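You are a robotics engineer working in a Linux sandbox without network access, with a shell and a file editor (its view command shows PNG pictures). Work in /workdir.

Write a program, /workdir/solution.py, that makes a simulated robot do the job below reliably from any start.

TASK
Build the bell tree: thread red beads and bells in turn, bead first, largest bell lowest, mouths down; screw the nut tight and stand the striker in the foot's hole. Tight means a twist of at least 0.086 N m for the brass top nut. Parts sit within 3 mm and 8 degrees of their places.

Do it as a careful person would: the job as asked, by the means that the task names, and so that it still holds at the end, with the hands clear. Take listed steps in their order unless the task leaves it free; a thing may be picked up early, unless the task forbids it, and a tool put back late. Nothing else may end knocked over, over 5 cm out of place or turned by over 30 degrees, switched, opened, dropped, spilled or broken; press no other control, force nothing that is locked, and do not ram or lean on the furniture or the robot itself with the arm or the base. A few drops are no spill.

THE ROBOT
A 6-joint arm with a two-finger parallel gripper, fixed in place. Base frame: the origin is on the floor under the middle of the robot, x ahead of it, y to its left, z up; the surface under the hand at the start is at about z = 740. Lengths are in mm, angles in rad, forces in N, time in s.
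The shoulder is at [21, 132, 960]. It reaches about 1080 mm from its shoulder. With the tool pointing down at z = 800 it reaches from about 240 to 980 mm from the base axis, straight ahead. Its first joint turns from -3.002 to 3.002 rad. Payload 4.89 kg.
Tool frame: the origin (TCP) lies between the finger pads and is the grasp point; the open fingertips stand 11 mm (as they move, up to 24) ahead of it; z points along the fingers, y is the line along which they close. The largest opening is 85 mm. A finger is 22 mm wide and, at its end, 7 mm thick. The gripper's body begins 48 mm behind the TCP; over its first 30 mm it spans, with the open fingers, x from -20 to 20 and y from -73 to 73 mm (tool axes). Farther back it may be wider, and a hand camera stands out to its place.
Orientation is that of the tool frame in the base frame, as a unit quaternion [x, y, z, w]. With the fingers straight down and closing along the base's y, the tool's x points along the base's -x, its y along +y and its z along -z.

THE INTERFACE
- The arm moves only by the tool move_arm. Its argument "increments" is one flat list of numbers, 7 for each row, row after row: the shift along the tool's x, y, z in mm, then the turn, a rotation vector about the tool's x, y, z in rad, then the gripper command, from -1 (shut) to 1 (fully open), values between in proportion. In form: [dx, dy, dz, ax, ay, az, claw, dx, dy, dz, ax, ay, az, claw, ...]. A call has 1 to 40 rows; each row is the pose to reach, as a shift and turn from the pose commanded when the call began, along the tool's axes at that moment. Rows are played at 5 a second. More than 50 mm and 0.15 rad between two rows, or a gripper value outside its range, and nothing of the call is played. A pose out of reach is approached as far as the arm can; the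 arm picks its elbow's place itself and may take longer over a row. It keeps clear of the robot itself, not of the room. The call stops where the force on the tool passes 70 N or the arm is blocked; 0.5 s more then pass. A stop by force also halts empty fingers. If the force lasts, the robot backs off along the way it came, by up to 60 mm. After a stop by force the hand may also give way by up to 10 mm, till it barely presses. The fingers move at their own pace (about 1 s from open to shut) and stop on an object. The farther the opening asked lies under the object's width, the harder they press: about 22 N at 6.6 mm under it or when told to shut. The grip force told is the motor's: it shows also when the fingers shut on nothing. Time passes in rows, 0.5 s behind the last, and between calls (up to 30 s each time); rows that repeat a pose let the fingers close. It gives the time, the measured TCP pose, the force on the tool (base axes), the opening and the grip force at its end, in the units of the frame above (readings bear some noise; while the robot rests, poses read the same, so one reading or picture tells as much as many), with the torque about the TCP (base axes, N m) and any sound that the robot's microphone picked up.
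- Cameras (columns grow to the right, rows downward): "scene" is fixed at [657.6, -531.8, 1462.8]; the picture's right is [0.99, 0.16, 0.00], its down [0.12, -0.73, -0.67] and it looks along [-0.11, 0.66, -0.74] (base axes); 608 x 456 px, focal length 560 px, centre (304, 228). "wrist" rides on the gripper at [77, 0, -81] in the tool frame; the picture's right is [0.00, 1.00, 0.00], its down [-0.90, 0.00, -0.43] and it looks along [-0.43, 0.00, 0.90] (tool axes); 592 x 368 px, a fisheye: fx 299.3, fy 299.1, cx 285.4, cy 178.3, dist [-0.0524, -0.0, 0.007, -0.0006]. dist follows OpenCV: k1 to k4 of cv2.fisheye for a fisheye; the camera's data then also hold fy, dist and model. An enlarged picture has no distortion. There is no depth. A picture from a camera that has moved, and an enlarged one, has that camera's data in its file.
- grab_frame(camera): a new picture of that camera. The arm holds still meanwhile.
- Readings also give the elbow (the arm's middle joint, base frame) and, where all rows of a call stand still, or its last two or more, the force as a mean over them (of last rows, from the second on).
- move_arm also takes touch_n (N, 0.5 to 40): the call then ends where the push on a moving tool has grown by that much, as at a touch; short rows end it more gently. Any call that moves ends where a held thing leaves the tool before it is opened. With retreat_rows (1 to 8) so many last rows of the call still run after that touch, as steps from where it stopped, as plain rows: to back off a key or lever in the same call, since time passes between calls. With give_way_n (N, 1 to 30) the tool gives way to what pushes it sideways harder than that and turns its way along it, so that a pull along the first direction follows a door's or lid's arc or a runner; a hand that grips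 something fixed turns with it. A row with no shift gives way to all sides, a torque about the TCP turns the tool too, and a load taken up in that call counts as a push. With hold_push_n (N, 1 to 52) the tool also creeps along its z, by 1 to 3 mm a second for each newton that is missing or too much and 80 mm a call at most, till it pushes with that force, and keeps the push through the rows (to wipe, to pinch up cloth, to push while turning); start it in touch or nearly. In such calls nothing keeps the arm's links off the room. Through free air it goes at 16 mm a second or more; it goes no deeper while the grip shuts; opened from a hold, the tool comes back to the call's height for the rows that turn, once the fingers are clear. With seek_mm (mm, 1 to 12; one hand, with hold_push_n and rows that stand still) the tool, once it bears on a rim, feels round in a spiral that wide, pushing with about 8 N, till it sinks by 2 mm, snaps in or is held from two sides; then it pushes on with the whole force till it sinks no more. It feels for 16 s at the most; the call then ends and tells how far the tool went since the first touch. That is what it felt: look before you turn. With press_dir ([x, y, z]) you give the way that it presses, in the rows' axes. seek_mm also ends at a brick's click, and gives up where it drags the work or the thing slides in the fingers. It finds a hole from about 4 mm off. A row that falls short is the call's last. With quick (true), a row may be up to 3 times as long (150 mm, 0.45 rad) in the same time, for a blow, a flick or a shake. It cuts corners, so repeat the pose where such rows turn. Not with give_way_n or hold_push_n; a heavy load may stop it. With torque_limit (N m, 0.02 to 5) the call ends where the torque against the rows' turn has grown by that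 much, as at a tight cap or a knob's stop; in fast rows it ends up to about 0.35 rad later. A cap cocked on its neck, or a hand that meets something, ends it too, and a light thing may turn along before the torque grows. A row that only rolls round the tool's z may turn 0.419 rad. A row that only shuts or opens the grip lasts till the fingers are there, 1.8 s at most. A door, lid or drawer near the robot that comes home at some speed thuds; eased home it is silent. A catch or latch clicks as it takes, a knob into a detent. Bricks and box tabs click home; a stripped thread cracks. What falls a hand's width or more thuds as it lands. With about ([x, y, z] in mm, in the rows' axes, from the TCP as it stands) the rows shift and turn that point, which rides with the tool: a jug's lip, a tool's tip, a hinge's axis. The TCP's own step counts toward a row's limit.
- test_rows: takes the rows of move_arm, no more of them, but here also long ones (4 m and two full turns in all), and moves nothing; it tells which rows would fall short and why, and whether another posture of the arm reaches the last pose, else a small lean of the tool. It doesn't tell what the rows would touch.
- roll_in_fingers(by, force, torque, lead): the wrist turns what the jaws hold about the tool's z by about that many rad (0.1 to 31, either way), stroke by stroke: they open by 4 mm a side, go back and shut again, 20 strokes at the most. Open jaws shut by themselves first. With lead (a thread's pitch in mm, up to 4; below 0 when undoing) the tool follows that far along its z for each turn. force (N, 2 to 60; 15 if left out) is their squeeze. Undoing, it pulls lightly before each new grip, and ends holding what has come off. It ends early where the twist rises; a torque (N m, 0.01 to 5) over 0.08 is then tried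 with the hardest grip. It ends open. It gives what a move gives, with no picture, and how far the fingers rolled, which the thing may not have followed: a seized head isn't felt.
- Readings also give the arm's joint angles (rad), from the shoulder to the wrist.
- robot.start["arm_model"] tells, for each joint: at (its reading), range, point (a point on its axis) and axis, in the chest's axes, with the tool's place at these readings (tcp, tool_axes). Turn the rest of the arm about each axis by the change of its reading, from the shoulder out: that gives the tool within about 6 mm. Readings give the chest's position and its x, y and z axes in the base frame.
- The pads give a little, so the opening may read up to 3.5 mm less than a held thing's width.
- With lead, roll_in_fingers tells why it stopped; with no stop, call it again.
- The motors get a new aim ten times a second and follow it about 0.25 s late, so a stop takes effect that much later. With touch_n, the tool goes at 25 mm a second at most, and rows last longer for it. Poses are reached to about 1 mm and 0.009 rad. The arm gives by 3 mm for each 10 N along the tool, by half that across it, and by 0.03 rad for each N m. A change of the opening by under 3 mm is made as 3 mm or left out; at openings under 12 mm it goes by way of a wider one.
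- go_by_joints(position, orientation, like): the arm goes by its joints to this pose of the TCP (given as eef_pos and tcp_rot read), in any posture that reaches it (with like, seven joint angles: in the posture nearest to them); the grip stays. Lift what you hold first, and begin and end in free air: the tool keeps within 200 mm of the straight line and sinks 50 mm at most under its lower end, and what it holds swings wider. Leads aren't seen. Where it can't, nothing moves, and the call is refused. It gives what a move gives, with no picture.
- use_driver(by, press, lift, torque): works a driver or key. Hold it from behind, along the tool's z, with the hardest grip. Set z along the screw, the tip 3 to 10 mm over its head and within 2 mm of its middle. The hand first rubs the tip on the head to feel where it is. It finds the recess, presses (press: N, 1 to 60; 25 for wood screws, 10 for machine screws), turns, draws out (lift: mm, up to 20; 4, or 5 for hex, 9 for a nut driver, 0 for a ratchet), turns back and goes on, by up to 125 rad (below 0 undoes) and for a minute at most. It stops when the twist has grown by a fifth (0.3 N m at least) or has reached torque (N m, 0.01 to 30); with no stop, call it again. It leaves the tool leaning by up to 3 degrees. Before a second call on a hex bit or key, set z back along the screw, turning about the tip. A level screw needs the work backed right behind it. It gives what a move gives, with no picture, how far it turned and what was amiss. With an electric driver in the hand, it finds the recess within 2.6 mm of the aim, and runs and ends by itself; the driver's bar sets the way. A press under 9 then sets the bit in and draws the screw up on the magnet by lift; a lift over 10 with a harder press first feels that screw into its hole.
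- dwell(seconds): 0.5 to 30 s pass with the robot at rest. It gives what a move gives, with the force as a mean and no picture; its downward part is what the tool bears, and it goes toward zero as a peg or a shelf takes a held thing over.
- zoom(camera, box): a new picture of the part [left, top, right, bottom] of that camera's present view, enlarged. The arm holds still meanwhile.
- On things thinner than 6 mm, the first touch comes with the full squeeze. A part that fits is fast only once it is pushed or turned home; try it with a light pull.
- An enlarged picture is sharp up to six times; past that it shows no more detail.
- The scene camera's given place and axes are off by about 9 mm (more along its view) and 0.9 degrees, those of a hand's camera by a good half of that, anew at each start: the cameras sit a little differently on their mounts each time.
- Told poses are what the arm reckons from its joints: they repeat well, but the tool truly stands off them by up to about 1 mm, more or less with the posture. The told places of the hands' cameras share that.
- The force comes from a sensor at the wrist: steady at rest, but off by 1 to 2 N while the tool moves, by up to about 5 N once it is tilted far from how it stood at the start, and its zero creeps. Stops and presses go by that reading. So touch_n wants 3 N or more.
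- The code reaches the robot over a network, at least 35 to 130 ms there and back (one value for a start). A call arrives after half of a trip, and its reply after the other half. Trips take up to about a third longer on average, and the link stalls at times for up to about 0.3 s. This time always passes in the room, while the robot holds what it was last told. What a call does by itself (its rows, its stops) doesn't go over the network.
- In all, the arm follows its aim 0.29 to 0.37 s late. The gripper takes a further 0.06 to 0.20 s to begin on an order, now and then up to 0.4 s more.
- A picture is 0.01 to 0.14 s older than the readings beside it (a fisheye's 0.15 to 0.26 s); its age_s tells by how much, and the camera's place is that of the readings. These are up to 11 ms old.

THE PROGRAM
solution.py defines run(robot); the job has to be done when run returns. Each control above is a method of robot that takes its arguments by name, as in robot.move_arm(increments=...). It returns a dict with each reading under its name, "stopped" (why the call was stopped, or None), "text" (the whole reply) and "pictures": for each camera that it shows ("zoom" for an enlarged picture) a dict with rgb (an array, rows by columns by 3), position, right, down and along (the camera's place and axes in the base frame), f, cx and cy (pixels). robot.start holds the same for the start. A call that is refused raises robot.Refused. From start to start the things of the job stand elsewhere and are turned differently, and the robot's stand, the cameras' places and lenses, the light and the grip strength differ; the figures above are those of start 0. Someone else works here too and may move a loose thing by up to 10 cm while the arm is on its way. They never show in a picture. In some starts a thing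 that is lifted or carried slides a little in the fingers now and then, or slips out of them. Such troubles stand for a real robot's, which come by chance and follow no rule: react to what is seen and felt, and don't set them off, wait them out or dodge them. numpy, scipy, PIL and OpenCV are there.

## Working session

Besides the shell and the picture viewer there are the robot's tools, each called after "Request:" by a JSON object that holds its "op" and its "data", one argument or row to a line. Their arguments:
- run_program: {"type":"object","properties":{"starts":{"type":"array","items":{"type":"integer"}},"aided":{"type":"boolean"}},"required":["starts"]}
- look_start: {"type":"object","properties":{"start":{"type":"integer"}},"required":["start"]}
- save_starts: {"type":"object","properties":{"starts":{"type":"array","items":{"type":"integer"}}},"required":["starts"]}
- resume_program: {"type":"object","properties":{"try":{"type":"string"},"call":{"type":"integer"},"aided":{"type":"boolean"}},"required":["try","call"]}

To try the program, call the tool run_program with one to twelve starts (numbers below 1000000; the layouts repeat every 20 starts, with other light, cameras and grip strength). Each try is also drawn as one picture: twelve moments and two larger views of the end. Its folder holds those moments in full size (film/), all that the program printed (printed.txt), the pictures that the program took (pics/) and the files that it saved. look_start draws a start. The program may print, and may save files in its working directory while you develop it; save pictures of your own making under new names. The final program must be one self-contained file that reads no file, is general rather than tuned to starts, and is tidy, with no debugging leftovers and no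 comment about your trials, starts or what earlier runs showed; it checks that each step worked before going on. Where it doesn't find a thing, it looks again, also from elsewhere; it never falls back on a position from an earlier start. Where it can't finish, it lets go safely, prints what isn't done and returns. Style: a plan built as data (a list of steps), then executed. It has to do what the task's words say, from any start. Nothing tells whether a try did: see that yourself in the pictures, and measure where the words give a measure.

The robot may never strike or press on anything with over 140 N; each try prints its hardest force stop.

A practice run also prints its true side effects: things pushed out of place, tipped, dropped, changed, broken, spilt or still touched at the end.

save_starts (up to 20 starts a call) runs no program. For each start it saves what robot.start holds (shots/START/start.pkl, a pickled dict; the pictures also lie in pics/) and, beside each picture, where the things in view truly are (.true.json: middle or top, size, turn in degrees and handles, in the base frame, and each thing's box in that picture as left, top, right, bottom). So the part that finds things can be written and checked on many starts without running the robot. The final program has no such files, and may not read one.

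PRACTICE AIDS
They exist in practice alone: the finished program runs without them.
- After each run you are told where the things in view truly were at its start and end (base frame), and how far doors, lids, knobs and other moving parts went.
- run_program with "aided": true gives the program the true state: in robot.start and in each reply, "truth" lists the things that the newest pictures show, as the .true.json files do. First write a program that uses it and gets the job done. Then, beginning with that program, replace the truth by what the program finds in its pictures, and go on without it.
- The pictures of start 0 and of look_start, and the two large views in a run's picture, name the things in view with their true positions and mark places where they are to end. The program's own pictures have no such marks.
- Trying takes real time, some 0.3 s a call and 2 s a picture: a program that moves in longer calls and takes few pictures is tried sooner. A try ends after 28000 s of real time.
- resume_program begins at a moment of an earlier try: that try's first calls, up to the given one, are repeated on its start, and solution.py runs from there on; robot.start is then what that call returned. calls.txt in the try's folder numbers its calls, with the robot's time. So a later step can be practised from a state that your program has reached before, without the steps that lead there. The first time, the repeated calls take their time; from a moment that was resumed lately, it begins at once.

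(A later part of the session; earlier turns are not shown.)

```bash
cd /workdir && cat src/a_head.py src/c_arm.py
```

```text
"""Build the bell tree: thread beads and bells, screw on the nut, stand the striker in the foot.

Lengths are in mm, angles in rad, forces in N; places are in the robot's base frame.
"""
from contextlib import suppress
from dataclasses import dataclass, field, replace
from functools import cached_property, partial
from itertools import product

import cv2
import numpy as np
from scipy.optimize import least_squares
from scipy.spatial.transform import Rotation

UP = np.array([0.0, 0.0, 1.0])
LEVEL = np.eye(3)[:2]  # the two horizontal directions
DIRECTIONS = np.array([(np.cos(a), np.sin(a)) for a in np.linspace(0, 2 * np.pi, 48, endpoint=False)])

# ---------------------------------------------------------------- the kit

TABLE_Z = 740.0  # a first guess; the height is measured at the stand
BOARD_HEIGHT = 18.0
BOARD_MARGIN = 68.0  # a board reaches at most this far beyond the parts on it
FOOT_RADIUS, FOOT_HEIGHT = 66.0, 26.0
ROD_RADIUS, ROD_LENGTH = 3.0, 171.0
THREAD_LENGTH, THREAD_PITCH = 10.0, 1.0
STACK_PITCH = 26.8  # what a bead and a bell add to the stack
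HOLE_OFFSET, HOLE_DEPTH = 50.0, 20.0  # the striker's hole in the foot
NUT_TORQUE = 0.13  # N m; half as much again as counts as tight


@dataclass(frozen=True)
class Kind:
    """A turned part. Its profile lists (radius, height) from its lower end up."""
    name: str
    colour: str
    profile: tuple
    grip_width: float
    sunk: float = 0.0        # how deep it stands in its board
    tolerance: float = 0.42  # the mean error of a fit that leaves no doubt

    @property
    def radius(self):
        return max(r for r, _ in self.profile)

    @property
    def height(self):
        return max(z for _, z in self.profile)


def bell(name, diameter):
    r = diameter / 2
    profile = ((r + 0.4, 0), (r - 2.6, 11.7), (1.08 * r - 5.3, 13.3), (7.4, 19.3), (6, 20))
    return Kind(name + " bell", "brass", profile, diameter - 1.7)


BEAD = Kind("bead", "red", ((6.5, 0), (8.1, 1.7), (9, 5), (9, 15), (8.1, 18.3), (6.5, 20)), 18)
BELLS = [bell("largest", 58), bell("large", 52.8), bell("broad", 47.6),
         bell("narrow", 42.4), bell("little", 37.2), bell("smallest", 32)]
NUT = Kind("nut", "brass", ((9.6, 0), (9.6, 11.9), (6.1, 14.5), (3.5, 17), (0.1, 18)), 19)
STRIKER = Kind("striker", "wood", ((3.5, 0), (9, 77), (9, 92), (7, 96)), 18, sunk=15, tolerance=1.0)
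ROD_TIP = Kind("rod tip", "brass", ((3, -10), (3, -1.1), (1.9, 0)), 6)
STRIKER_TIP = Kind("striker's tip", "wood", ((3.5, -10), (3.5, -1), (2.5, 0)), 7)
STRIKER_HEAD = Kind("striker's head", "wood", ((9, -19), (9, -4), (7, 0)), 18)
HOLE_RING = Kind("hole", "brass", ((8.2, 0), (8.2, 0.3)), 16)
KINDS = [BEAD, *BELLS, NUT, STRIKER]


@dataclass(eq=False)
class Part:
    """A part: the middle of its lower end, its axis, and the outlines that it was fitted to, with their mean error."""
    kind: Kind
    base: np.ndarray
    axis: np.ndarray = field(default_factory=UP.copy)
    seen: tuple = ()
    misfit: float = 0.0

    @property
    def middle(self):
        return self.base + self.axis * self.kind.height / 2

    @property
    def tumbled(self):
        return self.axis[2] < 0.99

    @property
    def reversed(self):
        return Part(self.kind, self.base + self.axis * self.kind.height, -self.axis, self.seen, self.misfit)

    @property
    def bottom(self):
        return self.surface()[:, 2].min()

    def surface(self, margin=0.0):
        """Points on the rings that span what can be seen of the part."""
        side = unit(np.cross(self.axis, [1, 0, 0] if abs(self.axis[0]) < 0.9 else [0, 1, 0]))
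        ring = DIRECTIONS @ [side, np.cross(self.axis, side)]
        hidden = 0 if self.tumbled else self.kind.sunk
        return np.vstack([self.base + max(z, hidden) * self.axis + (r + margin) * ring for r, z in self.kind.profile])


def standing(kind, place, z):
    """A part that stands upright on a surface at the height z."""
    return Part(kind, level(place, z - kind.sunk))


def unit(v):
    return np.asarray(v, float) / np.linalg.norm(v)


def heading(yaw):
    return np.array([np.cos(yaw), np.sin(yaw), 0.0])


def bearing(direction):
    return float(np.arctan2(direction[1], direction[0]))


def level(point, z):
    return np.array([point[0], point[1], z], float)


def gap(a, b):
    """Horizontal distance."""
    return float(np.hypot(a[0] - b[0], a[1] - b[1]))


def circle(centre, radius, count=16):
    return np.array([centre + radius * heading(a) for a in np.linspace(0, 2 * np.pi, count, endpoint=False)])



# ---------------------------------------------------------------- the arm

FULL_OPENING = 85.0
PALM = 48.0        # from the TCP back to the gripper's body
FINGER_WIDTH = 22.0
WRIST_LINKS = (242.0, 100.0, 127.0)  # from the TCP back to the forearm's end
WRIST_OFFSET = 134.0  # the wrist passes this far to the left of the first joint's axis
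WRIST_RADIUS = 65.0
ARM_LINK = 408.0      # about the length of the upper arm, and of the forearm
ARM_REACH = (180.0, 790.0)  # from the shoulder to the forearm's end
BASE_BERTH = 250.0    # the TCP keeps this far from the first joint's axis
LEANS = np.linspace(-1.3, 0.9, 23)  # beyond these, the wrist or the camera comes down on the table


class Trouble(Exception):
    """A step didn't work."""


def attitude(yaw, lean=0.0):
    """The tool's axes, fingers down, facing along yaw with the camera behind; lean tips the wrist backward."""
    return (Rotation.from_euler("z", yaw) * Rotation.from_quat([0, 1, 0, 0]) * Rotation.from_euler("y", -lean)).as_matrix()


def upright_lean(axis):
    """The lean at which an axis, given in tool coordinates, points straight up."""
    return float(np.arctan2(-axis[0], -axis[2]))


def is_askew(axis):
    """Whether an axis, given in tool coordinates, is one that no lean brings upright."""
    return abs(axis[1]) > 0.25


def finger_reach(width):
    """How far the fingertips stand ahead of the TCP; they swing on 57 mm links."""
    return 11 + 57 * (np.sqrt(1 - (width / 114 - 0.108) ** 2) - 0.771)


def hand_spheres(opening):
    """Spheres (x, y, z, radius) in tool coordinates that enclose the fingers, the gripper and its fittings."""
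    half = opening / 2
    finger = [(-6, half + 4, finger_reach(opening) - 5, 6), (6, half + 4, finger_reach(opening) - 5, 6),
              (0, half + 12, -15, 15), (0, 50, -55, 22)]
    front_box = [(-47, 8, -99, 21), (-47, 8, -112, 21)]
    body = [(0, 0, -90, 42), (0, 0, -125, 42), (0, 0, -160, 43), (0, 0, -190, 45)]
    camera = [(75, 0, -95, 22)]
    return np.array([(x, side * y, z, radius) for x, y, z, radius in finger + front_box for side in (1, -1)] + body + camera)


def clearance(centres, radii, columns):
    """The least distance between spheres and upright columns (x, y, top, radius)."""
    apart = centres[:, None] - columns[:, :3]
    beside = np.hypot(apart[..., 0], apart[..., 1]) - columns[:, 3]
    return (np.hypot(np.maximum(beside, 0), np.maximum(apart[..., 2], 0)).min(1) - radii).min()


class Arm:
    """Moves the tool in base coordinates, and takes pictures with the hand camera."""

    def __init__(self, robot):
        self.robot, self.reading = robot, robot.start
        self.shoulder = np.add(robot.start["chest position"], robot.start["arm_model"]["point"][0])
        self.opening = min(self.width, FULL_OPENING)
        self.held = None  # the part in the fingers, in tool coordinates
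        self.settled = True
        self.adopt_measured()
        picture = robot.start["pictures"]["wrist"]
        self.lens = dict(picture, position=self.axes.T @ (picture["position"] - self.position),
                         **{key: self.axes.T @ picture[key] for key in ("right", "down", "along")})
        self.gains = white_balance(picture["rgb"])
        self.mount_error = np.zeros(6)

    @property
    def position(self):
        return np.array(self.reading["eef_pos"], float)

    @property
    def axes(self):
        return Rotation.from_quat(self.reading["tcp_rot"]).as_matrix()

    @property
    def width(self):
        return self.reading["width"]

    @property
    def gripping(self):
        return self.width > 8 and self.reading["finger_force"] > 5

    @property
    def held_lean(self):
        return upright_lean(self.held.axis)

    def to_tool(self, part):
        return Part(part.kind, (part.base - self.position) @ self.axes, part.axis @ self.axes)

    def from_tool(self, part):
        return Part(part.kind, self.position + self.axes @ part.base, self.axes @ part.axis)

    def wrist_joints(self, position, axes):
        """Where the wrist's three joints are at a pose of the tool."""
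        last = position - WRIST_LINKS[0] * axes[:, 2]
        left = heading(bearing(last - self.shoulder) + np.arccos(WRIST_OFFSET / max(gap(last, self.shoulder), WRIST_OFFSET)))
        middle = last - WRIST_LINKS[1] * unit(np.cross(axes[:, 2], left))
        return np.array([last, middle, middle - WRIST_LINKS[2] * left])

    def spheres(self, position, axes, opening):
        """The centres and radii of spheres that enclose the hand, the wrist and the forearm at a pose."""
        hand, wrist = hand_spheres(opening), self.wrist_joints(position, axes)
        half = (wrist[2] - self.shoulder) / 2
        rise = np.sqrt(max(ARM_LINK ** 2 - half @ half, 0))
        elbow = self.shoulder + half + rise * unit(np.cross(half, np.cross(UP, half)))
        centres = np.vstack([position + hand[:, :3] @ axes.T, wrist[:2], np.linspace(wrist[2], elbow, 6)])
        return centres, np.r_[hand[:, 3], [WRIST_RADIUS] * 8]

    def strain(self, position, axes):
        """About how many mm a pose lies outside those that the arm takes with ease."""
        _, middle, end = self.wrist_joints(position, axes)
        stretch = np.linalg.norm(end - self.shoulder)
        # Pointing far to the right, the hand meets the forearm; far to the left, the wrist locks.
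        sideways = axes[:, 2] @ unit(middle - end)
        return max(abs(stretch - np.clip(stretch, *ARM_REACH)), BASE_BERTH - gap(position, self.shoulder),
                   WRIST_LINKS[0] * max(-0.66 - sideways, sideways - 0.9))

    def within_reach(self, position):
        """The nearest place at the same height that the upright hand reaches."""
        height = position[2] + WRIST_LINKS[0] - self.shoulder[2]
        farthest = np.hypot(np.sqrt(ARM_REACH[1] ** 2 - height ** 2) + WRIST_LINKS[1], WRIST_OFFSET)
        radius = np.clip(gap(position, self.shoulder), BASE_BERTH, farthest)
        return level(self.shoulder + radius * heading(bearing(position - self.shoulder)), position[2])

    def adopt_measured(self):
        """Take the measured pose as the commanded one."""
        self.goal = self.aim = self.position
        self.aim_axes = self.axes
        joints = self.reading["joint angles"]
        yaw = np.arctan2(-self.axes[0, 1], self.axes[1, 1])
        self.yaw = yaw + 2 * np.pi * np.round((joints[0] - joints[-1] - yaw) / (2 * np.pi))
        self.lean = np.arctan2(self.axes[:, 2] @ heading(yaw), -self.axes[2, 2])

    def move(self, position=None, yaw=None, lean=None, opening=None, step=40.0, pause=0, **options):
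        """Go straight to a pose in rows of at most step mm. Returns why the move was stopped, or None."""
        goal = self.goal if position is None else np.asarray(position, float)
        yaw, lean = self.yaw if yaw is None else yaw, self.lean if lean is None else lean
        self.opening = self.opening if opening is None else float(np.clip(opening, 0, FULL_OPENING))
        count = int(max(1, np.ceil(np.linalg.norm(goal - self.aim) / step),
                        np.ceil(np.hypot(yaw - self.yaw, lean - self.lean) / 0.12)))
        shares = [*np.arange(1, count + 1) / count, *[1.0] * pause]
        start = np.array([*self.aim, self.yaw, self.lean])
        poses = [start + share * (np.array([*goal, yaw, lean]) - start) for share in shares]
        stopped = None
        while poses and not stopped:
            stopped, poses = self.play(poses[:40], options), poses[40:]
            self.check_hold()
        return stopped

    def check_hold(self):
        if self.held and not self.gripping:
            DBG('grip doubtful', self.width, self.reading["finger_force"])
            self.settle()
            if not self.gripping:
                raise Trouble(f"the {self.held.kind.name} slipped out of the fingers")

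    def play(self, poses, options):
        """One call's rows; keeps track of the commanded pose, from which the next rows count."""
        rows = []
        for pose in poses:
            turn = Rotation.from_matrix(self.aim_axes.T @ attitude(*pose[3:])).as_rotvec()
            rows += [*(self.aim_axes.T @ (pose[:3] - self.aim)), *turn, 2 * self.opening / FULL_OPENING - 1]
        self.reading = self.robot.move_arm(increments=[float(x) for x in rows], **options)
        self.settled = False
        stopped, start, end = self.reading["stopped"], self.aim, poses[-1][:3]
        if stopped and "row's line" in stopped and np.linalg.norm(end - start) > 1:
            along = unit(end - start)
            self.goal = self.aim = start + along * ((self.position - start) @ along)
        elif stopped or "hold_push_n" in options:
            self.adopt_measured()
        else:
            self.goal = self.aim = end
            self.yaw, self.lean = poses[-1][3:]
            self.aim_axes = attitude(self.yaw, self.lean)
            if not options and np.linalg.norm(end - start) > 10:
                # In free air, what is left of the error is made up for in the next moves.
                error = self.position - end
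                self.aim = end + error * (0.3 if np.linalg.norm(error) < 1.5 else 0.8)
                twist = Rotation.from_matrix(self.axes @ self.aim_axes.T).as_rotvec()
                self.aim_axes = Rotation.from_rotvec(0.3 * twist).as_matrix() @ self.aim_axes
        return stopped

    def go(self, position=None, **how):
        """A move through free air."""
        stopped = self.move(position, **how)
        if stopped:
            raise Trouble(f"a move was {stopped}")
        if np.linalg.norm(self.position - self.goal) > 8:
            self.adopt_measured()
            raise Trouble("a pose was out of reach")

    def lower(self, z, step, force):
        """Go straight down to z, or until the tool touches. Returns whether it touched."""
        return bool(self.move(level(self.goal, z), step=step, touch_n=force))

    def press_down(self, force, position=None, **how):
        """Bear down with a steady force, on the spot or on the way to a position."""
        self.move(position, hold_push_n=force, press_dir=(-UP @ self.aim_axes).tolist(), **how)

    def grip(self, opening):
        self.move(opening=opening, pause=2)

    def release(self):
        self.held = None
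        self.grip(self.width + 16)

    def roll(self, by, **options):
        """Turn a nut in the fingers. Returns why the turning was stopped, or None."""
        self.reading = self.robot.roll_in_fingers(by=by, lead=float(np.sign(by)) * THREAD_PITCH, **options)
        self.opening, self.settled = self.width, False
        self.adopt_measured()
        return self.reading["stopped"]

    def settle(self):
        if not self.settled:
            self.reading, self.settled = self.robot.dwell(seconds=0.5), True

    def look(self, points):
        """An enlarged picture of the hand camera that takes in these points."""
        self.settle()
        lens = View(self.lens, mount_error=self.mount_error)
        pixels = lens.pixel((np.asarray(points) - self.position) @ self.axes)
        side = float(np.clip(np.ptp(pixels, axis=0).max() + 8, 70, lens.size.min()))
        corner = np.clip((pixels.min(0) + pixels.max(0) - side) / 2, 0, lens.size - side)
        box = [int(v) for v in (*corner, *(corner + side))]
        return View(self.robot.zoom(camera="wrist", box=box)["pictures"]["zoom"], self.gains, self.mount_error)
```

```bash
cd /workdir && sed -n 1,400p src/d_job.py
```

```text
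# ---------------------------------------------------------------- the job

STATION = 30.0      # this far beyond the rod, the camera sees both the stand and a held part
INSPECTION = -60.0  # from here it sees the stack aslant
TRAVEL_LEAN = 0.36  # the most that the hand leans on its way
AMPLE_ROOM = 6.0    # between the hand and other things
WARILY = {"step": 5, "touch_n": 10}  # how the hand moves where it may meet something
SUPPORTS = (BOARD_HEIGHT, 0.0, FOOT_HEIGHT)  # what a part may rest on, as heights over the table


def working_leans(kind):
    """The least, the best and the greatest lean of the tool at which a part is put in its place."""
    if kind is STRIKER:
        return 0.25, 0.3, 1.1  # the lean keeps the gripper clear of the tree
    return (-0.04, 0.0, 0.04) if kind is NUT else (-0.35, 0.0, 0.35)


def grasp_place(part, yaw, lean):
    """Where the TCP goes so that the fingertips just clear the part's lower end and what it rests on."""
    axes = attitude(yaw, lean)
    slant = abs(upright_lean(part.axis @ axes))
    if part.kind is STRIKER:
        tips = part.base + 86 * part.axis + 8 * axes[:, 2]
    elif is_askew(part.axis @ axes):
        tips = part.middle + 8 * axes[:, 2]
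    elif slant < 1.3:
        tips = part.base + (2.2 + FINGER_WIDTH / 2 * np.sin(min(slant, 0.35))) * part.axis
    else:  # upside down, a part is taken across its rim
        tips = part.base + 8 * axes[:, 2]
    tips[2] = max(tips[2], part.bottom + 2.2 + FINGER_WIDTH / 2 * abs(np.sin(lean)))
    return tips - finger_reach(part.kind.grip_width) * axes[:, 2]


def awkwardness(part):
    """How far a pose is from one in which a part is best let go: upright, or flat for the striker."""
    tilt = np.arccos(np.clip(part.axis[2], -1, 1))
    if part.kind is STRIKER:
        return abs(tilt - np.pi / 2)
    if part.kind in BELLS and tilt > 1.7:  # too steep to tip upright: better on its crown than rolling on its rim
        return 2.5 + (np.pi - tilt) / 3
    return tilt


def drag(part):
    """The way along which a steep bell, bearing on its rim, is drawn so that it turns in the fingers toward upright."""
    if part.kind not in BELLS or not -0.2 < part.axis[2] < 0.7:
        return np.zeros(3)
    return unit(level(part.axis, 0)) * part.kind.radius * (part.axis[2] - 0.85)


class Job:
    def __init__(self, robot):
        self.robot, self.arm = robot, Arm(robot)
        self.table_z = TABLE_Z
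        self.foot = None         # where the rod stands on the foot
        self.facing = 0.0        # the direction from the robot to the stand
        self.marks = None        # the foot's speckles, and where the rod stood among them
        self.parts = []          # the loose parts as last seen
        self.board_spots = []    # wherever a loose part has been seen, there may be a board
        self.stack = []          # what is on the rod, from the bottom up
        self.taken = None        # the part that was taken last, as it lay
        self.origin = None       # the pose at which it was taken
        self.mishaps = []        # where, and at which yaw, the empty hand has got into trouble
        self.vacant = []         # level spots from which bells have been taken
        self.hole = None         # from the rod to the striker's hole
        self.attempt = 0         # how often the present step has been tried before
        self.nut_rise = np.inf   # how far over its seat the nut was last seen
        self.nut_tight = False

    # -- getting about

    @property
    def tip(self):
        return self.foot + ROD_LENGTH * UP

    @property
    def clear_z(self):
        """The height at which the hand, and what it holds, pass over the rod."""
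        hang = np.linalg.norm(self.arm.held.base) if self.arm.held else 0
        return self.table_z + FOOT_HEIGHT + ROD_LENGTH + 21 + max(hang, 27)

    @property
    def lean_z(self):
        """The height at which the hand may swing into and out of a strong lean."""
        return self.table_z + FOOT_HEIGHT + ROD_LENGTH + 10

    def advance(self, goal, **pose):
        """A straight move; down beside the tree, it ends at a touch."""
        beside_tree = self.foot is not None and gap(goal, self.foot) < 110 and goal[2] < self.tip[2] - 10
        self.arm.go(goal, **pose, **(WARILY if beside_tree else {}))

    def travel(self, goal, yaw=None, lean=0.0, opening=None):
        """Go up, across and down to a pose: over the loose parts, and over the rod where the way leads past it."""
        arm, high = self.arm, self.clear_z
        if abs(arm.lean) > TRAVEL_LEAN:
            arm.go(level(arm.goal, max(arm.goal[2], self.lean_z)))
            arm.go(arm.within_reach(arm.goal), lean=0.0)
        if abs(lean) > TRAVEL_LEAN:
            above = level(goal, max(goal[2], self.lean_z))
            self.travel(arm.within_reach(above), yaw, opening=opening)
            arm.go(above, lean=lean)
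            arm.go(goal, **WARILY)
            return
        start, end = (level(point, max(point[2], high - 108)) for point in (arm.goal, goal))
        near = [point for point in np.linspace(start, end, 41)
                if point[2] < high - 1 and (self.foot is None or gap(point, self.foot) < 135)]
        way = [start, end]
        if near:
            way[1:1] = [level(point, high) for point, stop in ((near[0], start), (near[-1], end)) if stop[2] < high - 1]
        while len(way) > 2 and gap(way[1], start) < 1:
            way.pop(0)
        if way[0][2] > arm.goal[2] + 1:
            arm.go(way[0])
        for point in way[1:]:
            self.advance(point, yaw=self.facing if yaw is None else yaw, lean=lean, opening=opening)
        if goal[2] < end[2] - 0.5:
            self.advance(goal)

    def best_pose(self, options, opening, part):
        """Of (merit, position, yaw, lean, ...), the rest of the best that is in reach and clear of all but this part."""
        others = [other for other in self.parts + self.stack if gap(other.middle, part.middle) > 12]
        things = np.array([(*other.middle[:2], other.surface()[:, 2].max(), other.kind.radius) for other in others]
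                          + [(*self.foot, FOOT_RADIUS), (*self.tip, ROD_RADIUS)])
        ground = np.array([(*spot[:2], self.table_z + BOARD_HEIGHT, BOARD_MARGIN) for spot in self.board_spots]
                          + [(0, 0, self.table_z, np.inf)])

        def room(position, yaw, lean):
            axes = attitude(yaw, lean)
            centres, radii = self.arm.spheres(position, axes, opening)
            bulky = radii > 20  # the fingers may come close to the ground
            least = min(clearance(centres, radii, things), clearance(centres[bulky], radii[bulky], ground), AMPLE_ROOM)
            strain = max(self.arm.strain(position + height * UP, axes) for height in (0, self.lean_z - position[2]))
            return least - 2 * strain

        best, top = None, -np.inf
        for merit, *pose in sorted(options, key=lambda option: -option[0]):
            if merit + AMPLE_ROOM <= top:
                break
            space = room(*pose[:3])
            score = merit + min(space, 5 * space)
            if space > -7 and score > top:
                best, top = pose, score
        DBG('  pose', best and (best[1] - self.facing, best[2], room(*best[:3]), top))
        if best is None:
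            raise Trouble(f"there is no room for the hand at the {part.kind.name}")
        return best

    def yaws(self, preferred):
        """Yaws that the wrist can take, each with its merit."""
        return [(yaw, np.cos(yaw - preferred)) for yaw in self.facing + np.linspace(-2.1, 2.1, 43)]

    def scene(self):
        picture = self.robot.grab_frame(camera="scene")["pictures"]["scene"]
        return View(picture, white_balance(picture["rgb"]))

    # -- the stand

    def find_stand(self):
        arm, z = self.arm, self.table_z + FOOT_HEIGHT
        self.foot = None
        hint = find_rod(self.scene(), z, [0, 0], 980)
        spots = [] if hint is None else [hint]
        spots += [radius * heading(a) for a in (0, 0.45, -0.45, 0.9, -0.9, 1.35, -1.35) for radius in (550, 780)]
        for spot in spots:
            self.facing = bearing(spot)
            self.travel(arm.within_reach(level(spot - 30 * heading(self.facing), self.clear_z + 60)), opening=FULL_OPENING)
            self.foot = find_rod(arm.look(circle(level(spot, z), 200)), z, spot, 220)
            if self.foot is not None:
                self.facing = bearing(self.foot)
                return
        raise Trouble("the stand isn't seen")

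    def look_at_stand(self, reach=FOOT_RADIUS + 4):
        return self.arm.look([*circle(self.foot, reach), *circle(self.tip, 15)])

    def measure_stand(self):
        """Find the stand, and use it to calibrate the hand camera."""
        self.find_stand()
        arm, ahead, left = self.arm, heading(self.facing), heading(self.facing + np.pi / 2)
        poses = [(0, 0, 50, 0), (0, 0, 50, 1.6), (0, 0, 50, 0.8), (0, 0, 50, -0.8), (0, 0, 50, -1.6),
                 (20, 0, 120, 0), (-30, 50, 50, 0), (-30, -50, 50, 0), (-85, 0, -50, 0)]
        pictures = []
        for forward, sideways, height, turn in poses:
            self.travel(arm.within_reach(self.tip + forward * ahead + sideways * left + height * UP), self.facing + turn)
            pictures.append(self.look_at_stand().picture)
        result = calibrate(pictures, arm.gains, self.foot)
        if result is None or result[2] > 0.7:
            raise Trouble("the pictures of the stand disagree")
        arm.mount_error, self.foot[2] = result[:2]
        self.sight_rod()
        # One finger's end touches the rod's tip: that ties the camera's heights to the fingertips.
        arm.go(self.tip + 3.5 * left + (finger_reach(0) + 22) * UP, opening=0, pause=4)
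        if not arm.lower(self.tip[2] + finger_reach(0) - 20, step=1.0, force=3.0):
            raise Trouble("the rod's tip wasn't felt")
        rise = arm.position[2] - finger_reach(0) - self.tip[2]
        arm.mount_error = arm.mount_error + np.r_[View(pictures[0]).axes.T @ (rise * UP), 0, 0, 0]
        self.foot[2] += rise
        self.table_z = self.foot[2] - FOOT_HEIGHT
        self.sight_rod()
        DBG('calib', arm.mount_error.round(4).tolist(), result[2], 'rise', rise, 'foot', self.foot)

    def sight_rod(self):
        """Measure the rod's tip, and note the foot's speckles, by which the stand is followed from now on."""
        self.travel(level(self.foot, self.clear_z), opening=60)
        view = self.look_at_stand()
        foot = find_rod(view, self.foot[2], self.foot, 40)
        outline = None if foot is None else end_outline(view, "brass", foot + ROD_LENGTH * UP, UP)
        tip = outline and fit(Part(ROD_TIP, foot + ROD_LENGTH * UP), [outline], LEVEL)
        if not tip or tip.misfit > 0.4:
            raise Trouble("the rod's tip isn't seen")
        DBG('tip', tip.base, tip.misfit)
        self.foot = level(tip.base, self.foot[2])
        self.marks = speckles(view, self.foot, FOOT_RADIUS - 5), self.foot

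    def track_stand(self, reach=FOOT_RADIUS - 5):
        """Measure the stand's place anew. Returns the picture and how far the stand has moved, inf if it isn't seen."""
        view = self.look_at_stand(reach + 9)
        match = match_speckles(self.marks[0], speckles(view, self.foot, reach))
        if match is None:
            DBG('stand not matched')
            return view, np.inf
        motion = cv2.estimateAffinePartial2D(match[0][:, :2].copy(), match[1][:, :2].copy())[0]
        shift = level(motion @ [*self.marks[1][:2], 1] - self.foot[:2], 0)
        DBG('track', shift, len(match[0]))
        self.foot = self.foot + shift
        for part in self.stack:
            part.base = part.base + shift
        return view, np.linalg.norm(shift)

    def face_stand(self, forward, lean=0.0, opening=None):
        """Go to a place over the stand, and follow the stand if it has been moved. Returns the picture from there."""
        detours = [(60, 0), (160, 0), (-40, 0), (60, 120), (60, -120), (60, 0)]
        for _ in range(4):
            self.travel(level(self.foot + forward * heading(self.facing), self.clear_z), lean=lean, opening=opening)
            view, shift = self.track_stand()
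            if shift < 3:
                return view
            while shift == np.inf and detours:
                ahead, left = detours.pop(0)
                spot = self.foot + ahead * heading(self.facing) + left * heading(self.facing + np.pi / 2)
                self.travel(self.arm.within_reach(level(spot, self.clear_z + 50)))
                shift = self.track_stand(200)[1]
        raise Trouble("the stand isn't seen at rest")

    # -- loose parts

    def note(self, part):
        self.forget(part)
        self.parts.append(part)

    def forget(self, part):
        self.parts = [other for other in self.parts if gap(other.middle, part.middle) > 15]

    def recognise(self, view):
        """The loose parts in a picture: lying as noted before, or else taken to stand upright on a board or the foot."""
        board_z, parts = self.table_z + BOARD_HEIGHT, []
        tree = np.linspace(self.foot, self.seat(BEAD).base, 30)
        for colour in COLOURS:
            for outline in outlines(view, colour, view.scale(view.point(view.size / 2, board_z))):
                if np.linalg.norm(view.pixel(tree) - outline.middle, axis=1).min() < 22 * view.scale(self.foot):
                    continue
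                on_foot = gap(view.point(outline.middle, self.foot[2] + 10), self.foot) < FOOT_RADIUS
                z, kinds = (self.foot[2], [*KINDS, HOLE_RING]) if on_foot else (board_z, KINDS)
                guesses = [standing(kind, view.point(outline.middle, z + (kind.height - kind.sunk) / 2), z)
                           for kind in kinds if kind.colour == colour]
                guess = min(guesses, key=lambda guess: np.abs(outline.errors(guess)).mean())
                noted = [part for part in self.parts if part.kind.colour == colour and gap(part.middle, guess.middle) < 25]
                part = min((fit(part, [outline], LEVEL) for part in [guess, *noted]), key=lambda part: part.misfit)
                if part.misfit < 0.3 * part.kind.height:
                    parts.append(part if part.misfit < 2 else Part(guess.kind, guess.base, UP, part.seen, part.misfit))
        return parts

    def take_in(self, spot, reach):
        """Look at what lies within reach of a spot, and note it."""
        spot = level(spot, self.table_z + BOARD_HEIGHT)
        view = self.arm.look([*circle(spot, reach + 25), *circle(spot + 60 * UP, 25)])
        seen = [part for part in self.recognise(view) if gap(part.middle, spot) < reach]
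        self.parts = [part for part in self.parts if gap(part.middle, spot) >= reach]
        for part in seen:
            self.note(part)
            self.board_spots.append(part.base)
        DBG('survey', spot, [(p.kind.name, p.base.round().tolist(), round(p.misfit, 2)) for p in seen])
        return seen

    def survey(self, spot):
        self.travel(self.arm.within_reach(level(spot, self.clear_z + 40)), opening=FULL_OPENING)
        self.take_in(spot, 135)

    def hints(self, view, colour, reach):
        """Spots within reach of the stand where a picture shows a colour, the richest first."""
        _, _, stats, middles = cv2.connectedComponentsWithStats(view.mask(colour))
        places = view.point(middles, self.table_z + BOARD_HEIGHT + 10)
        hints = [place for place, area in zip(places, stats[:, cv2.CC_STAT_AREA])
                 if 90 < gap(place, self.foot) < reach and 60 < area / view.scale(place) ** 2 < 4000]
        while hints:
            group = max(([b for b in hints if gap(a, b) < 115] for a in hints), key=len)
            yield (np.min(group, 0) + np.max(group, 0)) / 2
            hints = [hint for hint in hints if not any(hint is member for member in group)]

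    def search_spots(self, colour):
        """Where to look for a part: by the scene camera's hints, all round the stand, then by hints from high above."""
        yield from self.hints(self.scene(), colour, 450)
        yield from circle(self.foot, 150, 6)
        for spot in circle(level(self.foot, self.table_z), 330, 6):
            self.travel(self.arm.within_reach(spot + 480 * UP - 120 * heading(self.facing)), opening=FULL_OPENING)
            yield from self.hints(self.arm.look(circle(spot, 400)), colour, 750)

    def examine(self, rough, kind):
        """Look at a doubtful part from four sides; if it is of this kind, note how it lies."""
        arm, middle, seen = self.arm, level(rough.middle, self.table_z + BOARD_HEIGHT + 5), []
        for forward, sideways in ((50, 0), (0, 130), (-70, 0), (0, -130)):
            spot = middle + forward * heading(self.facing) + sideways * heading(self.facing + np.pi / 2)
            self.travel(arm.within_reach(level(spot, self.clear_z)), opening=FULL_OPENING)
            view = arm.look(circle(middle, kind.radius + kind.height))
            found = [(gap(view.point(outline.middle, middle[2]), middle), outline)
                     for outline in outlines(view, kind.colour, view.scale(middle))]
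            seen += [outline for off, outline in sorted(found, key=lambda pair: pair[0])[:1] if off < 30]
        part = fit_any_pose(kind, middle, seen) if len(seen) >= 3 else None
        DBG('examined', kind.name, len(seen), part and (part.middle, part.axis, part.bottom, part.misfit))
        if part is None or part.misfit > 1.5 * kind.tolerance:
            return
        part = part.reversed if kind is BEAD and part.axis[2] < 0 else part
        axis = part.axis if part.tumbled or kind is STRIKER else UP  # the striker may lean in its board
        part = Part(kind, part.middle - kind.height / 2 * axis, axis)
        sag = min((self.table_z + height - part.bottom for height in SUPPORTS), key=abs)
        part.base[2] += sag if abs(sag) < 4 else 0
        self.forget(rough)
        self.note(part)

    def square_grasps(self, part):
        """Grasps across the part's axis; those from which it needs least turning have most merit."""
        least, best, greatest = working_leans(part.kind)
        yaws = self.yaws(self.facing)
        if part.tumbled and part.axis[2] > -0.98:
            centre = bearing(part.middle) - 0.25  # the middle of the last joint's range
            turns = (bearing(part.axis) - centre + np.array([0, np.pi])) % (2 * np.pi) - np.pi
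            yaws = [(centre + turn, 0) for turn in turns if abs(turn) < 2.8]
        for (yaw, merit), lean in product(yaws, LEANS):
            needed = upright_lean(part.axis @ attitude(yaw, lean))
            beyond = 3 * abs(needed - np.clip(needed, LEANS[0], LEANS[-1])) + abs(lean - np.clip(lean, -0.9, 0.6))
            yield merit + 15 * (least < needed < greatest) - 8 * abs(needed - best) - 10 * beyond, yaw, lean, part

    def askew_grasps(self, part):
        """Grasps that only serve to fetch a tumbled part out of a tight spot; they keep a little to one side of it."""
        for (yaw, merit), lean, shift in product(self.yaws(self.facing), LEANS[7::3], (-4, 4)):
            endwise = abs(part.axis @ attitude(yaw)[:, 1])
            yield merit + 10 * endwise - 8 * abs(lean) - 90, yaw, lean, replace(part, base=part.base + shift * heading(yaw))

    def choose_grasp(self, part, opening):
        """The best grasp that is unlike those that have failed: position, yaw, lean, and the part as it is aimed at."""
        grasps = [*self.square_grasps(part)]
        if part.tumbled and part.kind is not STRIKER:
            grasps += self.askew_grasps(part)
        if part.tumbled and part.kind is BEAD:  # its ends are alike
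            grasps += self.square_grasps(part.reversed)
        options = []
        for merit, yaw, lean, aim in grasps:
            place = grasp_place(aim, yaw, lean)
            sameness = sum(np.cos(yaw - tried) ** 6 for spot, tried in self.mishaps if gap(spot, place) < 50)
            options.append((merit - 120 * sameness, place, yaw, lean, aim))
        return self.best_pose(options, opening, part)

    def approach(self, part, kind, tolerance):
        """Come down on a noted part, looking at it on the way. Returns it if it is of this kind and rests there."""
        arm, seen = self.arm, []
        opening = kind.grip_width + (20 if self.attempt < 2 else 12)
        if part.tumbled:  # it has just been examined, and from low down it would run together with its neighbours
            place, yaw, lean, part = self.choose_grasp(part, opening)
            self.travel(place + 50 * UP, yaw, lean, opening)
            return part
        for height in (115, 50, 24):
            if len(seen) < 2:
                _, yaw, lean, _ = self.choose_grasp(part, opening)
            place = grasp_place(part, yaw, lean) + height * UP
            if seen and np.allclose((yaw, lean), (arm.yaw, arm.lean), atol=0.25):
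                self.advance(place, yaw=yaw, lean=lean, opening=opening)
            else:
                self.travel(place, yaw, lean, opening + 6)
            if seen:
                view = arm.look(part.surface(14))
                found = [outline for outline in outlines(view, kind.colour, view.scale(part.middle))
                         if np.abs(outline.errors(part)).mean() < (4 if len(seen) == 1 else 1.5)]
            else:
                found = [other.seen[0] for other in self.take_in(part.middle, 80)
                         if other.kind.colour == kind.colour and gap(other.middle, part.middle) < 15]
            if not found:
                DBG('not there', kind.name, height)
                self.survey(part.middle)
                return None
            seen.append(found[0])
            part = self.identify(part, seen)
            self.note(part)
            DBG('  look', part.kind.name, part.base, part.misfit)
            if len(seen) > 1 and (part.kind is not kind or part.misfit > tolerance):
                DBG('not it', part.kind.name, part.base, part.misfit)
                return None
        return part
```

```bash
cd /workdir && sed -n 400,760p src/d_job.py
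```

```text
    def identify(self, rough, seen):
        """The part that fits these outlines best; in two of them it may prove another size, or stand higher or lower."""
        if rough.kind is STRIKER or len(seen) == 1:
            return fit(rough, seen[-2:], LEVEL)
        heights = SUPPORTS if gap(rough.base, self.foot) < FOOT_RADIUS else SUPPORTS[:2]
        fits = [fit(standing(kind, rough.base, self.table_z + height), seen, LEVEL)
                for kind in KINDS if kind.colour == rough.kind.colour for height in heights]
        return min(fits, key=lambda part: part.misfit)

    def locate(self, kind):
        """Find a part of this kind and end with the open fingers just over it."""
        spots, surveyed, approached, examined = self.search_spots(kind.colour), [], [], []

        def visits(places, part):
            return sum(gap(part.middle, place) < 15 for place in places)

        def tolerance(part):
            if visits(examined, part):
                return 2 * kind.tolerance
            return 0 if part.tumbled or self.attempt >= 3 else kind.tolerance

        while len(approached) < 12:
            alike = [part for part in self.parts
                     if part.kind.colour == kind.colour and abs(part.kind.radius - kind.radius) < 9]
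            alike.sort(key=lambda part: (part.kind is not kind, gap(part.base, self.foot)))
            likely = [part for part in alike
                      if part.kind is kind and part.misfit < tolerance(part) and visits(approached, part) < 3]
            doubtful = [part for part in alike if part.misfit >= tolerance(part) and not visits(examined, part)]
            # A bead that has fallen on the foot goes first, before the tree grows over it.
            if likely and not (kind is BEAD and doubtful and gap(doubtful[0].base, self.foot) < FOOT_RADIUS):
                approached.append(likely[0].middle)
                found = self.approach(likely[0], kind, tolerance(likely[0]))
                if found:
                    return found
            elif doubtful:
                examined.append(doubtful[0].middle)
                self.examine(doubtful[0], kind)
            elif (spot := next(spots, None)) is None:
                break
            elif gap(spot, self.arm.within_reach(spot)) < 100 and all(gap(spot, other) > 60 for other in surveyed):
                surveyed.append(spot)
                self.survey(spot)
        raise Trouble(f"no {kind.name} is found")

    # -- handling

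    def grasp(self, part):
        """Take the part that the fingers are over."""
        arm, kind = self.arm, part.kind
        place = grasp_place(part, arm.yaw, arm.lean)
        if arm.move(place, step=5, touch_n=5) and arm.position[2] > place[2] + 4:
            raise Trouble("the fingers met something")
        opening = arm.opening
        arm.grip(0)
        DBG('  width', arm.width)
        held = arm.to_tool(part)
        if not arm.gripping or not (is_askew(held.axis) or abs(arm.width - kind.grip_width) < 2.6):
            arm.grip(opening)
            raise Trouble(f"the fingers didn't close on the {kind.name}")
        axis = held.axis if is_askew(held.axis) else unit(held.axis * [1, 0, 1])
        arm.held = Part(kind, held.middle * [1, 0, 1] - axis * kind.height / 2, axis)
        self.taken, self.origin = part, (place, arm.yaw, arm.lean)
        if kind in BELLS and not part.tumbled and gap(part.base, self.foot) > 125:
            self.vacant.append(part.base)
        arm.go(arm.goal + 20 * UP, step=10)

    def set_down(self):
        """Set the held part down on a vacant spot, or where it lay, so that it is easier to take again."""
        arm, kind = self.arm, self.taken.kind
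        self.forget(self.taken)
        spots = [spot for spot in self.vacant
                 if all(gap(spot, part.middle) > part.kind.radius + kind.radius + 20 for part in self.parts)]
        spots = spots or [level(self.taken.middle, self.taken.bottom)]
        options = []
        for (yaw, merit), lean in product(self.yaws(arm.yaw), [np.clip(arm.held_lean, LEANS[0], LEANS[-1]), *LEANS[::2]]):
            hanging = Part(kind, attitude(yaw, lean) @ arm.held.base, attitude(yaw, lean) @ arm.held.axis)
            rightward = hanging.axis @ heading(self.facing - 1.4)  # a lying part is best reached when it points this way
            merit += 3 * rightward - 12 * awkwardness(hanging) - 2 * abs(lean)
            offset = level(hanging.middle, hanging.bottom) + drag(hanging)
            options += [(merit, spot - offset, yaw, lean, spot) for spot in spots]
        place, yaw, lean, spot = self.best_pose(options, arm.width + 16, self.taken)
        DBG('set down', place, spot, lean)
        self.travel(place + 35 * UP, yaw, lean)
        arm.lower(place[2] - 8, step=2.5, force=4)
        way = drag(arm.from_tool(arm.held))
        if way.any():
            arm.press_down(12, pause=2)
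            arm.press_down(12, arm.goal + way, step=1)
            DBG('dragged', way)
        arm.release()
        self.note(standing(kind, spot, spot[2]))

    def pick(self, kind):
        """Take a part so that it can be put in its place."""
        least, _, greatest = working_leans(kind)
        for _ in range(5):
            self.grasp(self.locate(kind))
            if least < self.arm.held_lean < greatest and not is_askew(self.arm.held.axis):
                return
            DBG('setting upright', self.arm.held_lean, self.arm.held.axis)
            self.set_down()
        raise Trouble(f"the {kind.name} doesn't stay upright")

    def fit_held(self):
        """The held part as a new picture shows it, or None."""
        arm = self.arm
        guess = arm.from_tool(arm.held)
        if guess.kind is STRIKER:
            outline = end_outline(arm.look(circle(guess.base, 25)), "wood", guess.base, -guess.axis)
            end = outline and fit(Part(STRIKER_TIP, guess.base, -guess.axis), [outline], LEVEL)
            return end and Part(STRIKER, end.base, misfit=end.misfit)
        outline = held_outline(arm.look(guess.surface(12)), guess)
        part = outline and fit(guess, [outline])
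        DBG('  held', arm.held.base, 'free', part and (arm.to_tool(part).base, part.misfit), 'flat', outline and arm.to_tool(fit(guess, [outline], LEVEL)).base)
        if part and abs(part.base[2] - guess.base[2]) < 1 + 18 / guess.kind.radius:  # no more than one picture can tell
            return fit(guess, [outline], LEVEL)
        return part

    def see_held(self):
        """Measure where the part sits in the fingers, as it may have slid; if need be, against another background."""
        arm = self.arm
        for shift in (0, 20, 20):
            if shift:
                arm.go(arm.goal + shift * heading(arm.yaw))
            part = self.fit_held()
            DBG('  held', part and (arm.to_tool(part).base, part.misfit))
            if part and part.misfit < 1.1:
                arm.held = arm.to_tool(part)
                return
        raise Trouble(f"the {arm.held.kind.name} isn't seen upright in the fingers")

    def held_offset(self):
        """From the TCP to the held part's lower end."""
        return attitude(self.arm.yaw, self.arm.lean) @ self.arm.held.base

    def depth_in(self, mouth):
        """How far the held part's lower end is below a point."""
        return mouth[2] - self.arm.position[2] - self.held_offset()[2]

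    def feed(self, mouth, least, most, step=2.5, force=7):
        """Lower the held part onto the rod or into a hole, by least to most mm; feel round where it bears too early."""
        for attempt in range(3):
            if attempt == 2:
                self.arm.press_down(5, pause=2, seek_mm=4)
            self.arm.lower(mouth[2] - self.held_offset()[2] - most, step, force)
            DBG('  ok fed' if self.depth_in(mouth) >= least else '  TOUCH at', self.depth_in(mouth))
            if self.depth_in(mouth) >= least:
                return
        raise Trouble(f"the {self.arm.held.kind.name} doesn't go into its place")

    def recover(self, on_the_spot):
        """After a trouble: put back what is still held, or set it down on the spot; open the fingers and rise."""
        arm, held = self.arm, self.arm.held
        arm.held = None
        arm.settle()
        arm.adopt_measured()
        if not held and arm.position[2] < self.lean_z - 50:
            self.mishaps.append((arm.position, arm.yaw))
        if held and arm.gripping:
            arm.held = held
            place, yaw, lean = self.origin
            if not on_the_spot:
                self.travel(place + 30 * UP, yaw, lean)
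            arm.lower(self.table_z, step=3.0, force=5)
            self.note(arm.from_tool(held) if on_the_spot else self.taken)
        lost = held and not arm.held
        if held or arm.reading["finger_force"] > 5:
            arm.release()
        arm.go(level(arm.goal, max(arm.goal[2], self.clear_z - 108)))
        if lost:
            self.survey(arm.goal)

    # -- the steps

    def seat(self, kind):
        """Where the next part comes to rest on the rod."""
        pairs = len(self.stack) // 2
        return Part(kind, self.foot + (pairs * STACK_PITCH + (STACK_PITCH - kind.height if kind in BELLS else 0)) * UP)

    def bring_to_rod(self):
        lean = self.arm.held_lean
        self.face_stand(STATION + 60 * max(-lean, 0), lean=lean)
        self.see_held()
        self.arm.go(self.tip - self.held_offset() + 6 * UP, step=15)

    def thread(self, kind):
        """Carry a part down the rod as far as the gripper's body allows, and let it slide on."""
        arm = self.arm
        self.pick(kind)
        self.bring_to_rod()
        depth = min(PALM - 4 - self.held_offset()[2], self.tip[2] - self.seat(kind).base[2] - 2)
        self.feed(self.tip, depth - 4, depth)
        if self.track_stand()[1] > 4:
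            raise Trouble("the stand was moved")
        arm.release()

    def height_error(self, part):
        """How far above this place the top of the stack is seen to sit; inf if no such part is seen there."""
        offset = part.base - self.foot
        view = self.face_stand(INSPECTION, opening=FULL_OPENING)
        part = Part(part.kind, self.foot + offset)
        outline = top_outline(view, part)
        seen = outline and fit(part, [outline], UP)
        DBG('  ok seated' if seen and abs(seen.base[2] - part.base[2]) < 3.5 else 'seated?', part.kind.name, seen and (seen.base[2] - part.base[2], seen.misfit))
        return seen.base[2] - part.base[2] if seen and seen.misfit < 1.5 else np.inf

    def is_threaded(self, kind):
        if abs(self.height_error(self.seat(kind))) > 7:
            return False
        self.stack.append(self.seat(kind))
        self.forget(self.taken)
        return True

    def reach_round_nut(self, rise):
        """Bring the open fingers round the nut on the rod."""
        place = self.tip + (rise - THREAD_LENGTH + 1 + finger_reach(NUT.grip_width)) * UP
        self.arm.move(place, lean=0, step=3, touch_n=5)

    def screw_nut(self):
        arm = self.arm
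        if -3 < self.nut_rise < THREAD_LENGTH + 2:
            # The nut is on the rod but not home: a turn back lets it find the thread anew.
            self.face_stand(0, opening=NUT.grip_width + 12)
            self.reach_round_nut(self.nut_rise)
            arm.roll(-6.3, force=40)
            if arm.gripping:
                arm.lower(arm.goal[2] - 2 * THREAD_LENGTH, step=1.0, force=4)
        else:
            self.pick(NUT)
            self.bring_to_rod()
            self.feed(self.tip, 2.2, THREAD_LENGTH - 2, step=1.0, force=4)
            arm.held = None
        stops = 0
        for by in (6.3, 31, 31, 31, 31, 31, 31):
            stopped = arm.roll(1.5 if stops else by, force=15, torque=NUT_TORQUE)
            DBG('  roll', arm.position[2] - self.tip[2], arm.reading['text'].split('\n')[-3:])
            stops = stops + 1 if stopped and "twist" in stopped else 0
            if stops == 2:
                break
            if not stopped:
                self.reach_round_nut(0)
        self.nut_tight = stops == 2

    def is_nut_tight(self):
        """Whether the nut is down on its seat, and has withstood the torque twice running."""
        seat = Part(NUT, self.tip - THREAD_LENGTH * UP)
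        self.nut_rise = self.height_error(seat)
        if abs(self.nut_rise) > 2.5 or not self.nut_tight:
            return False
        self.stack.append(seat)
        self.forget(self.taken)
        return True

    def find_hole(self, view):
        for outline in outlines(view, "brass", view.scale(self.foot)):
            ring = fit(Part(HOLE_RING, view.point(outline.middle, self.foot[2])), [outline], LEVEL)
            if ring.misfit < 1 and abs(gap(ring.base, self.foot) - HOLE_OFFSET) < 3:
                DBG('hole', ring.base, ring.misfit, gap(ring.base, self.foot))
                return ring.base
        return None

    def stand_striker(self):
        arm = self.arm
        for forward in (STATION, 110, INSPECTION):
            hole = self.find_hole(self.face_stand(forward, opening=FULL_OPENING))
            if hole is not None:
                break
        else:
            raise Trouble("the foot's hole isn't seen")
        self.hole = hole - self.foot
        self.pick(STRIKER)
        lean = arm.held_lean
        seated = Part(STRIKER, hole - HOLE_DEPTH * UP)
        options = [(merit, seated.base - attitude(yaw, lean) @ arm.held.base, yaw, lean)
                   for yaw, merit in self.yaws(bearing(-self.hole))]
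        place, yaw, lean = self.best_pose(options, STRIKER.grip_width + 18, seated)
        beside = place + 80 * unit(self.hole) + (HOLE_DEPTH + 30) * UP
        self.travel(beside, yaw, lean)
        for attempt in range(3):
            self.see_held()
            if lean < 0.5 and self.track_stand()[1] > 3:  # at a greater lean, the foot is seen too flat to be measured
                raise Trouble("the stand was moved")
            hole = self.foot + self.hole
            arm.go(hole - self.held_offset() + 20 * UP)
            touched = arm.lower(hole[2] - self.held_offset()[2] - 6, step=2.5, force=5)
            if not touched or self.depth_in(hole) > 1 or attempt == 2:
                break
            # It bears on the foot, which shows how far it has slid in the fingers.
            DBG('striker bears', self.depth_in(hole))
            arm.held = arm.to_tool(Part(STRIKER, level(arm.from_tool(arm.held).base, hole[2])))
            arm.go(level(arm.goal, beside[2]))
            arm.go(beside)
        self.feed(hole, HOLE_DEPTH - 4, HOLE_DEPTH + 12, step=2.0, force=6)
        arm.release()
        arm.go(arm.goal - 50 * arm.axes[:, 2], step=15)

    def is_striker_standing(self):
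        if self.hole is None:
            return False
        self.face_stand(INSPECTION, opening=FULL_OPENING)
        head = Part(STRIKER_HEAD, self.foot + self.hole + (STRIKER.height - HOLE_DEPTH) * UP)
        outline = top_outline(self.arm.look(head.surface(20)), head)
        seen = outline and fit(head, [outline], LEVEL)
        DBG('striker', seen and (seen.base - head.base, seen.misfit))
        return bool(seen) and gap(seen.base, head.base) < 8


@dataclass
class Step:
    name: str
    action: object
    check: object = None


def make_plan(job):
    plan = [Step("find and measure the stand", job.measure_stand)]
    for kind in [kind for bell in BELLS for kind in (BEAD, bell)]:
        plan.append(Step(f"thread the {kind.name}", partial(job.thread, kind), partial(job.is_threaded, kind)))
    plan.append(Step("screw the nut tight", job.screw_nut, job.is_nut_tight))
    plan.append(Step("stand the striker in the foot's hole", job.stand_striker, job.is_striker_standing))
    return plan


def carry_out(job, step, attempts=8):
    """Do a step until its check passes. Returns whether it did."""
    troubles = Trouble, job.robot.Refused, ValueError, cv2.error  # the last two come from pictures that fit no model
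    for attempt in range(attempts):
        job.attempt = attempt
        try:
            if attempt and step.check and step.check():
                return True
            step.action()
            if step.check is None or step.check():
                return True
            DBG('CHECK FAILED')
        except troubles as trouble:
            print(f"While trying to {step.name}: {trouble}.")
            DBG('TROUBLE', trouble)
            job.robot.grab_frame(camera="scene"); job.robot.grab_frame(camera="wrist")  # DBG(
            for on_the_spot in (False, False, True):
                with suppress(*troubles):
                    job.recover(on_the_spot)
                    break
    return False


def run(robot):
    job = Job(robot)
    plan = make_plan(job)
    for index, step in enumerate(plan):
        DBG('=====', step.name)
        if not carry_out(job, step):
            print("Not done: " + "; ".join(rest.name for rest in plan[index:]) + ".")
            return
    print("The bell tree is built.")
```

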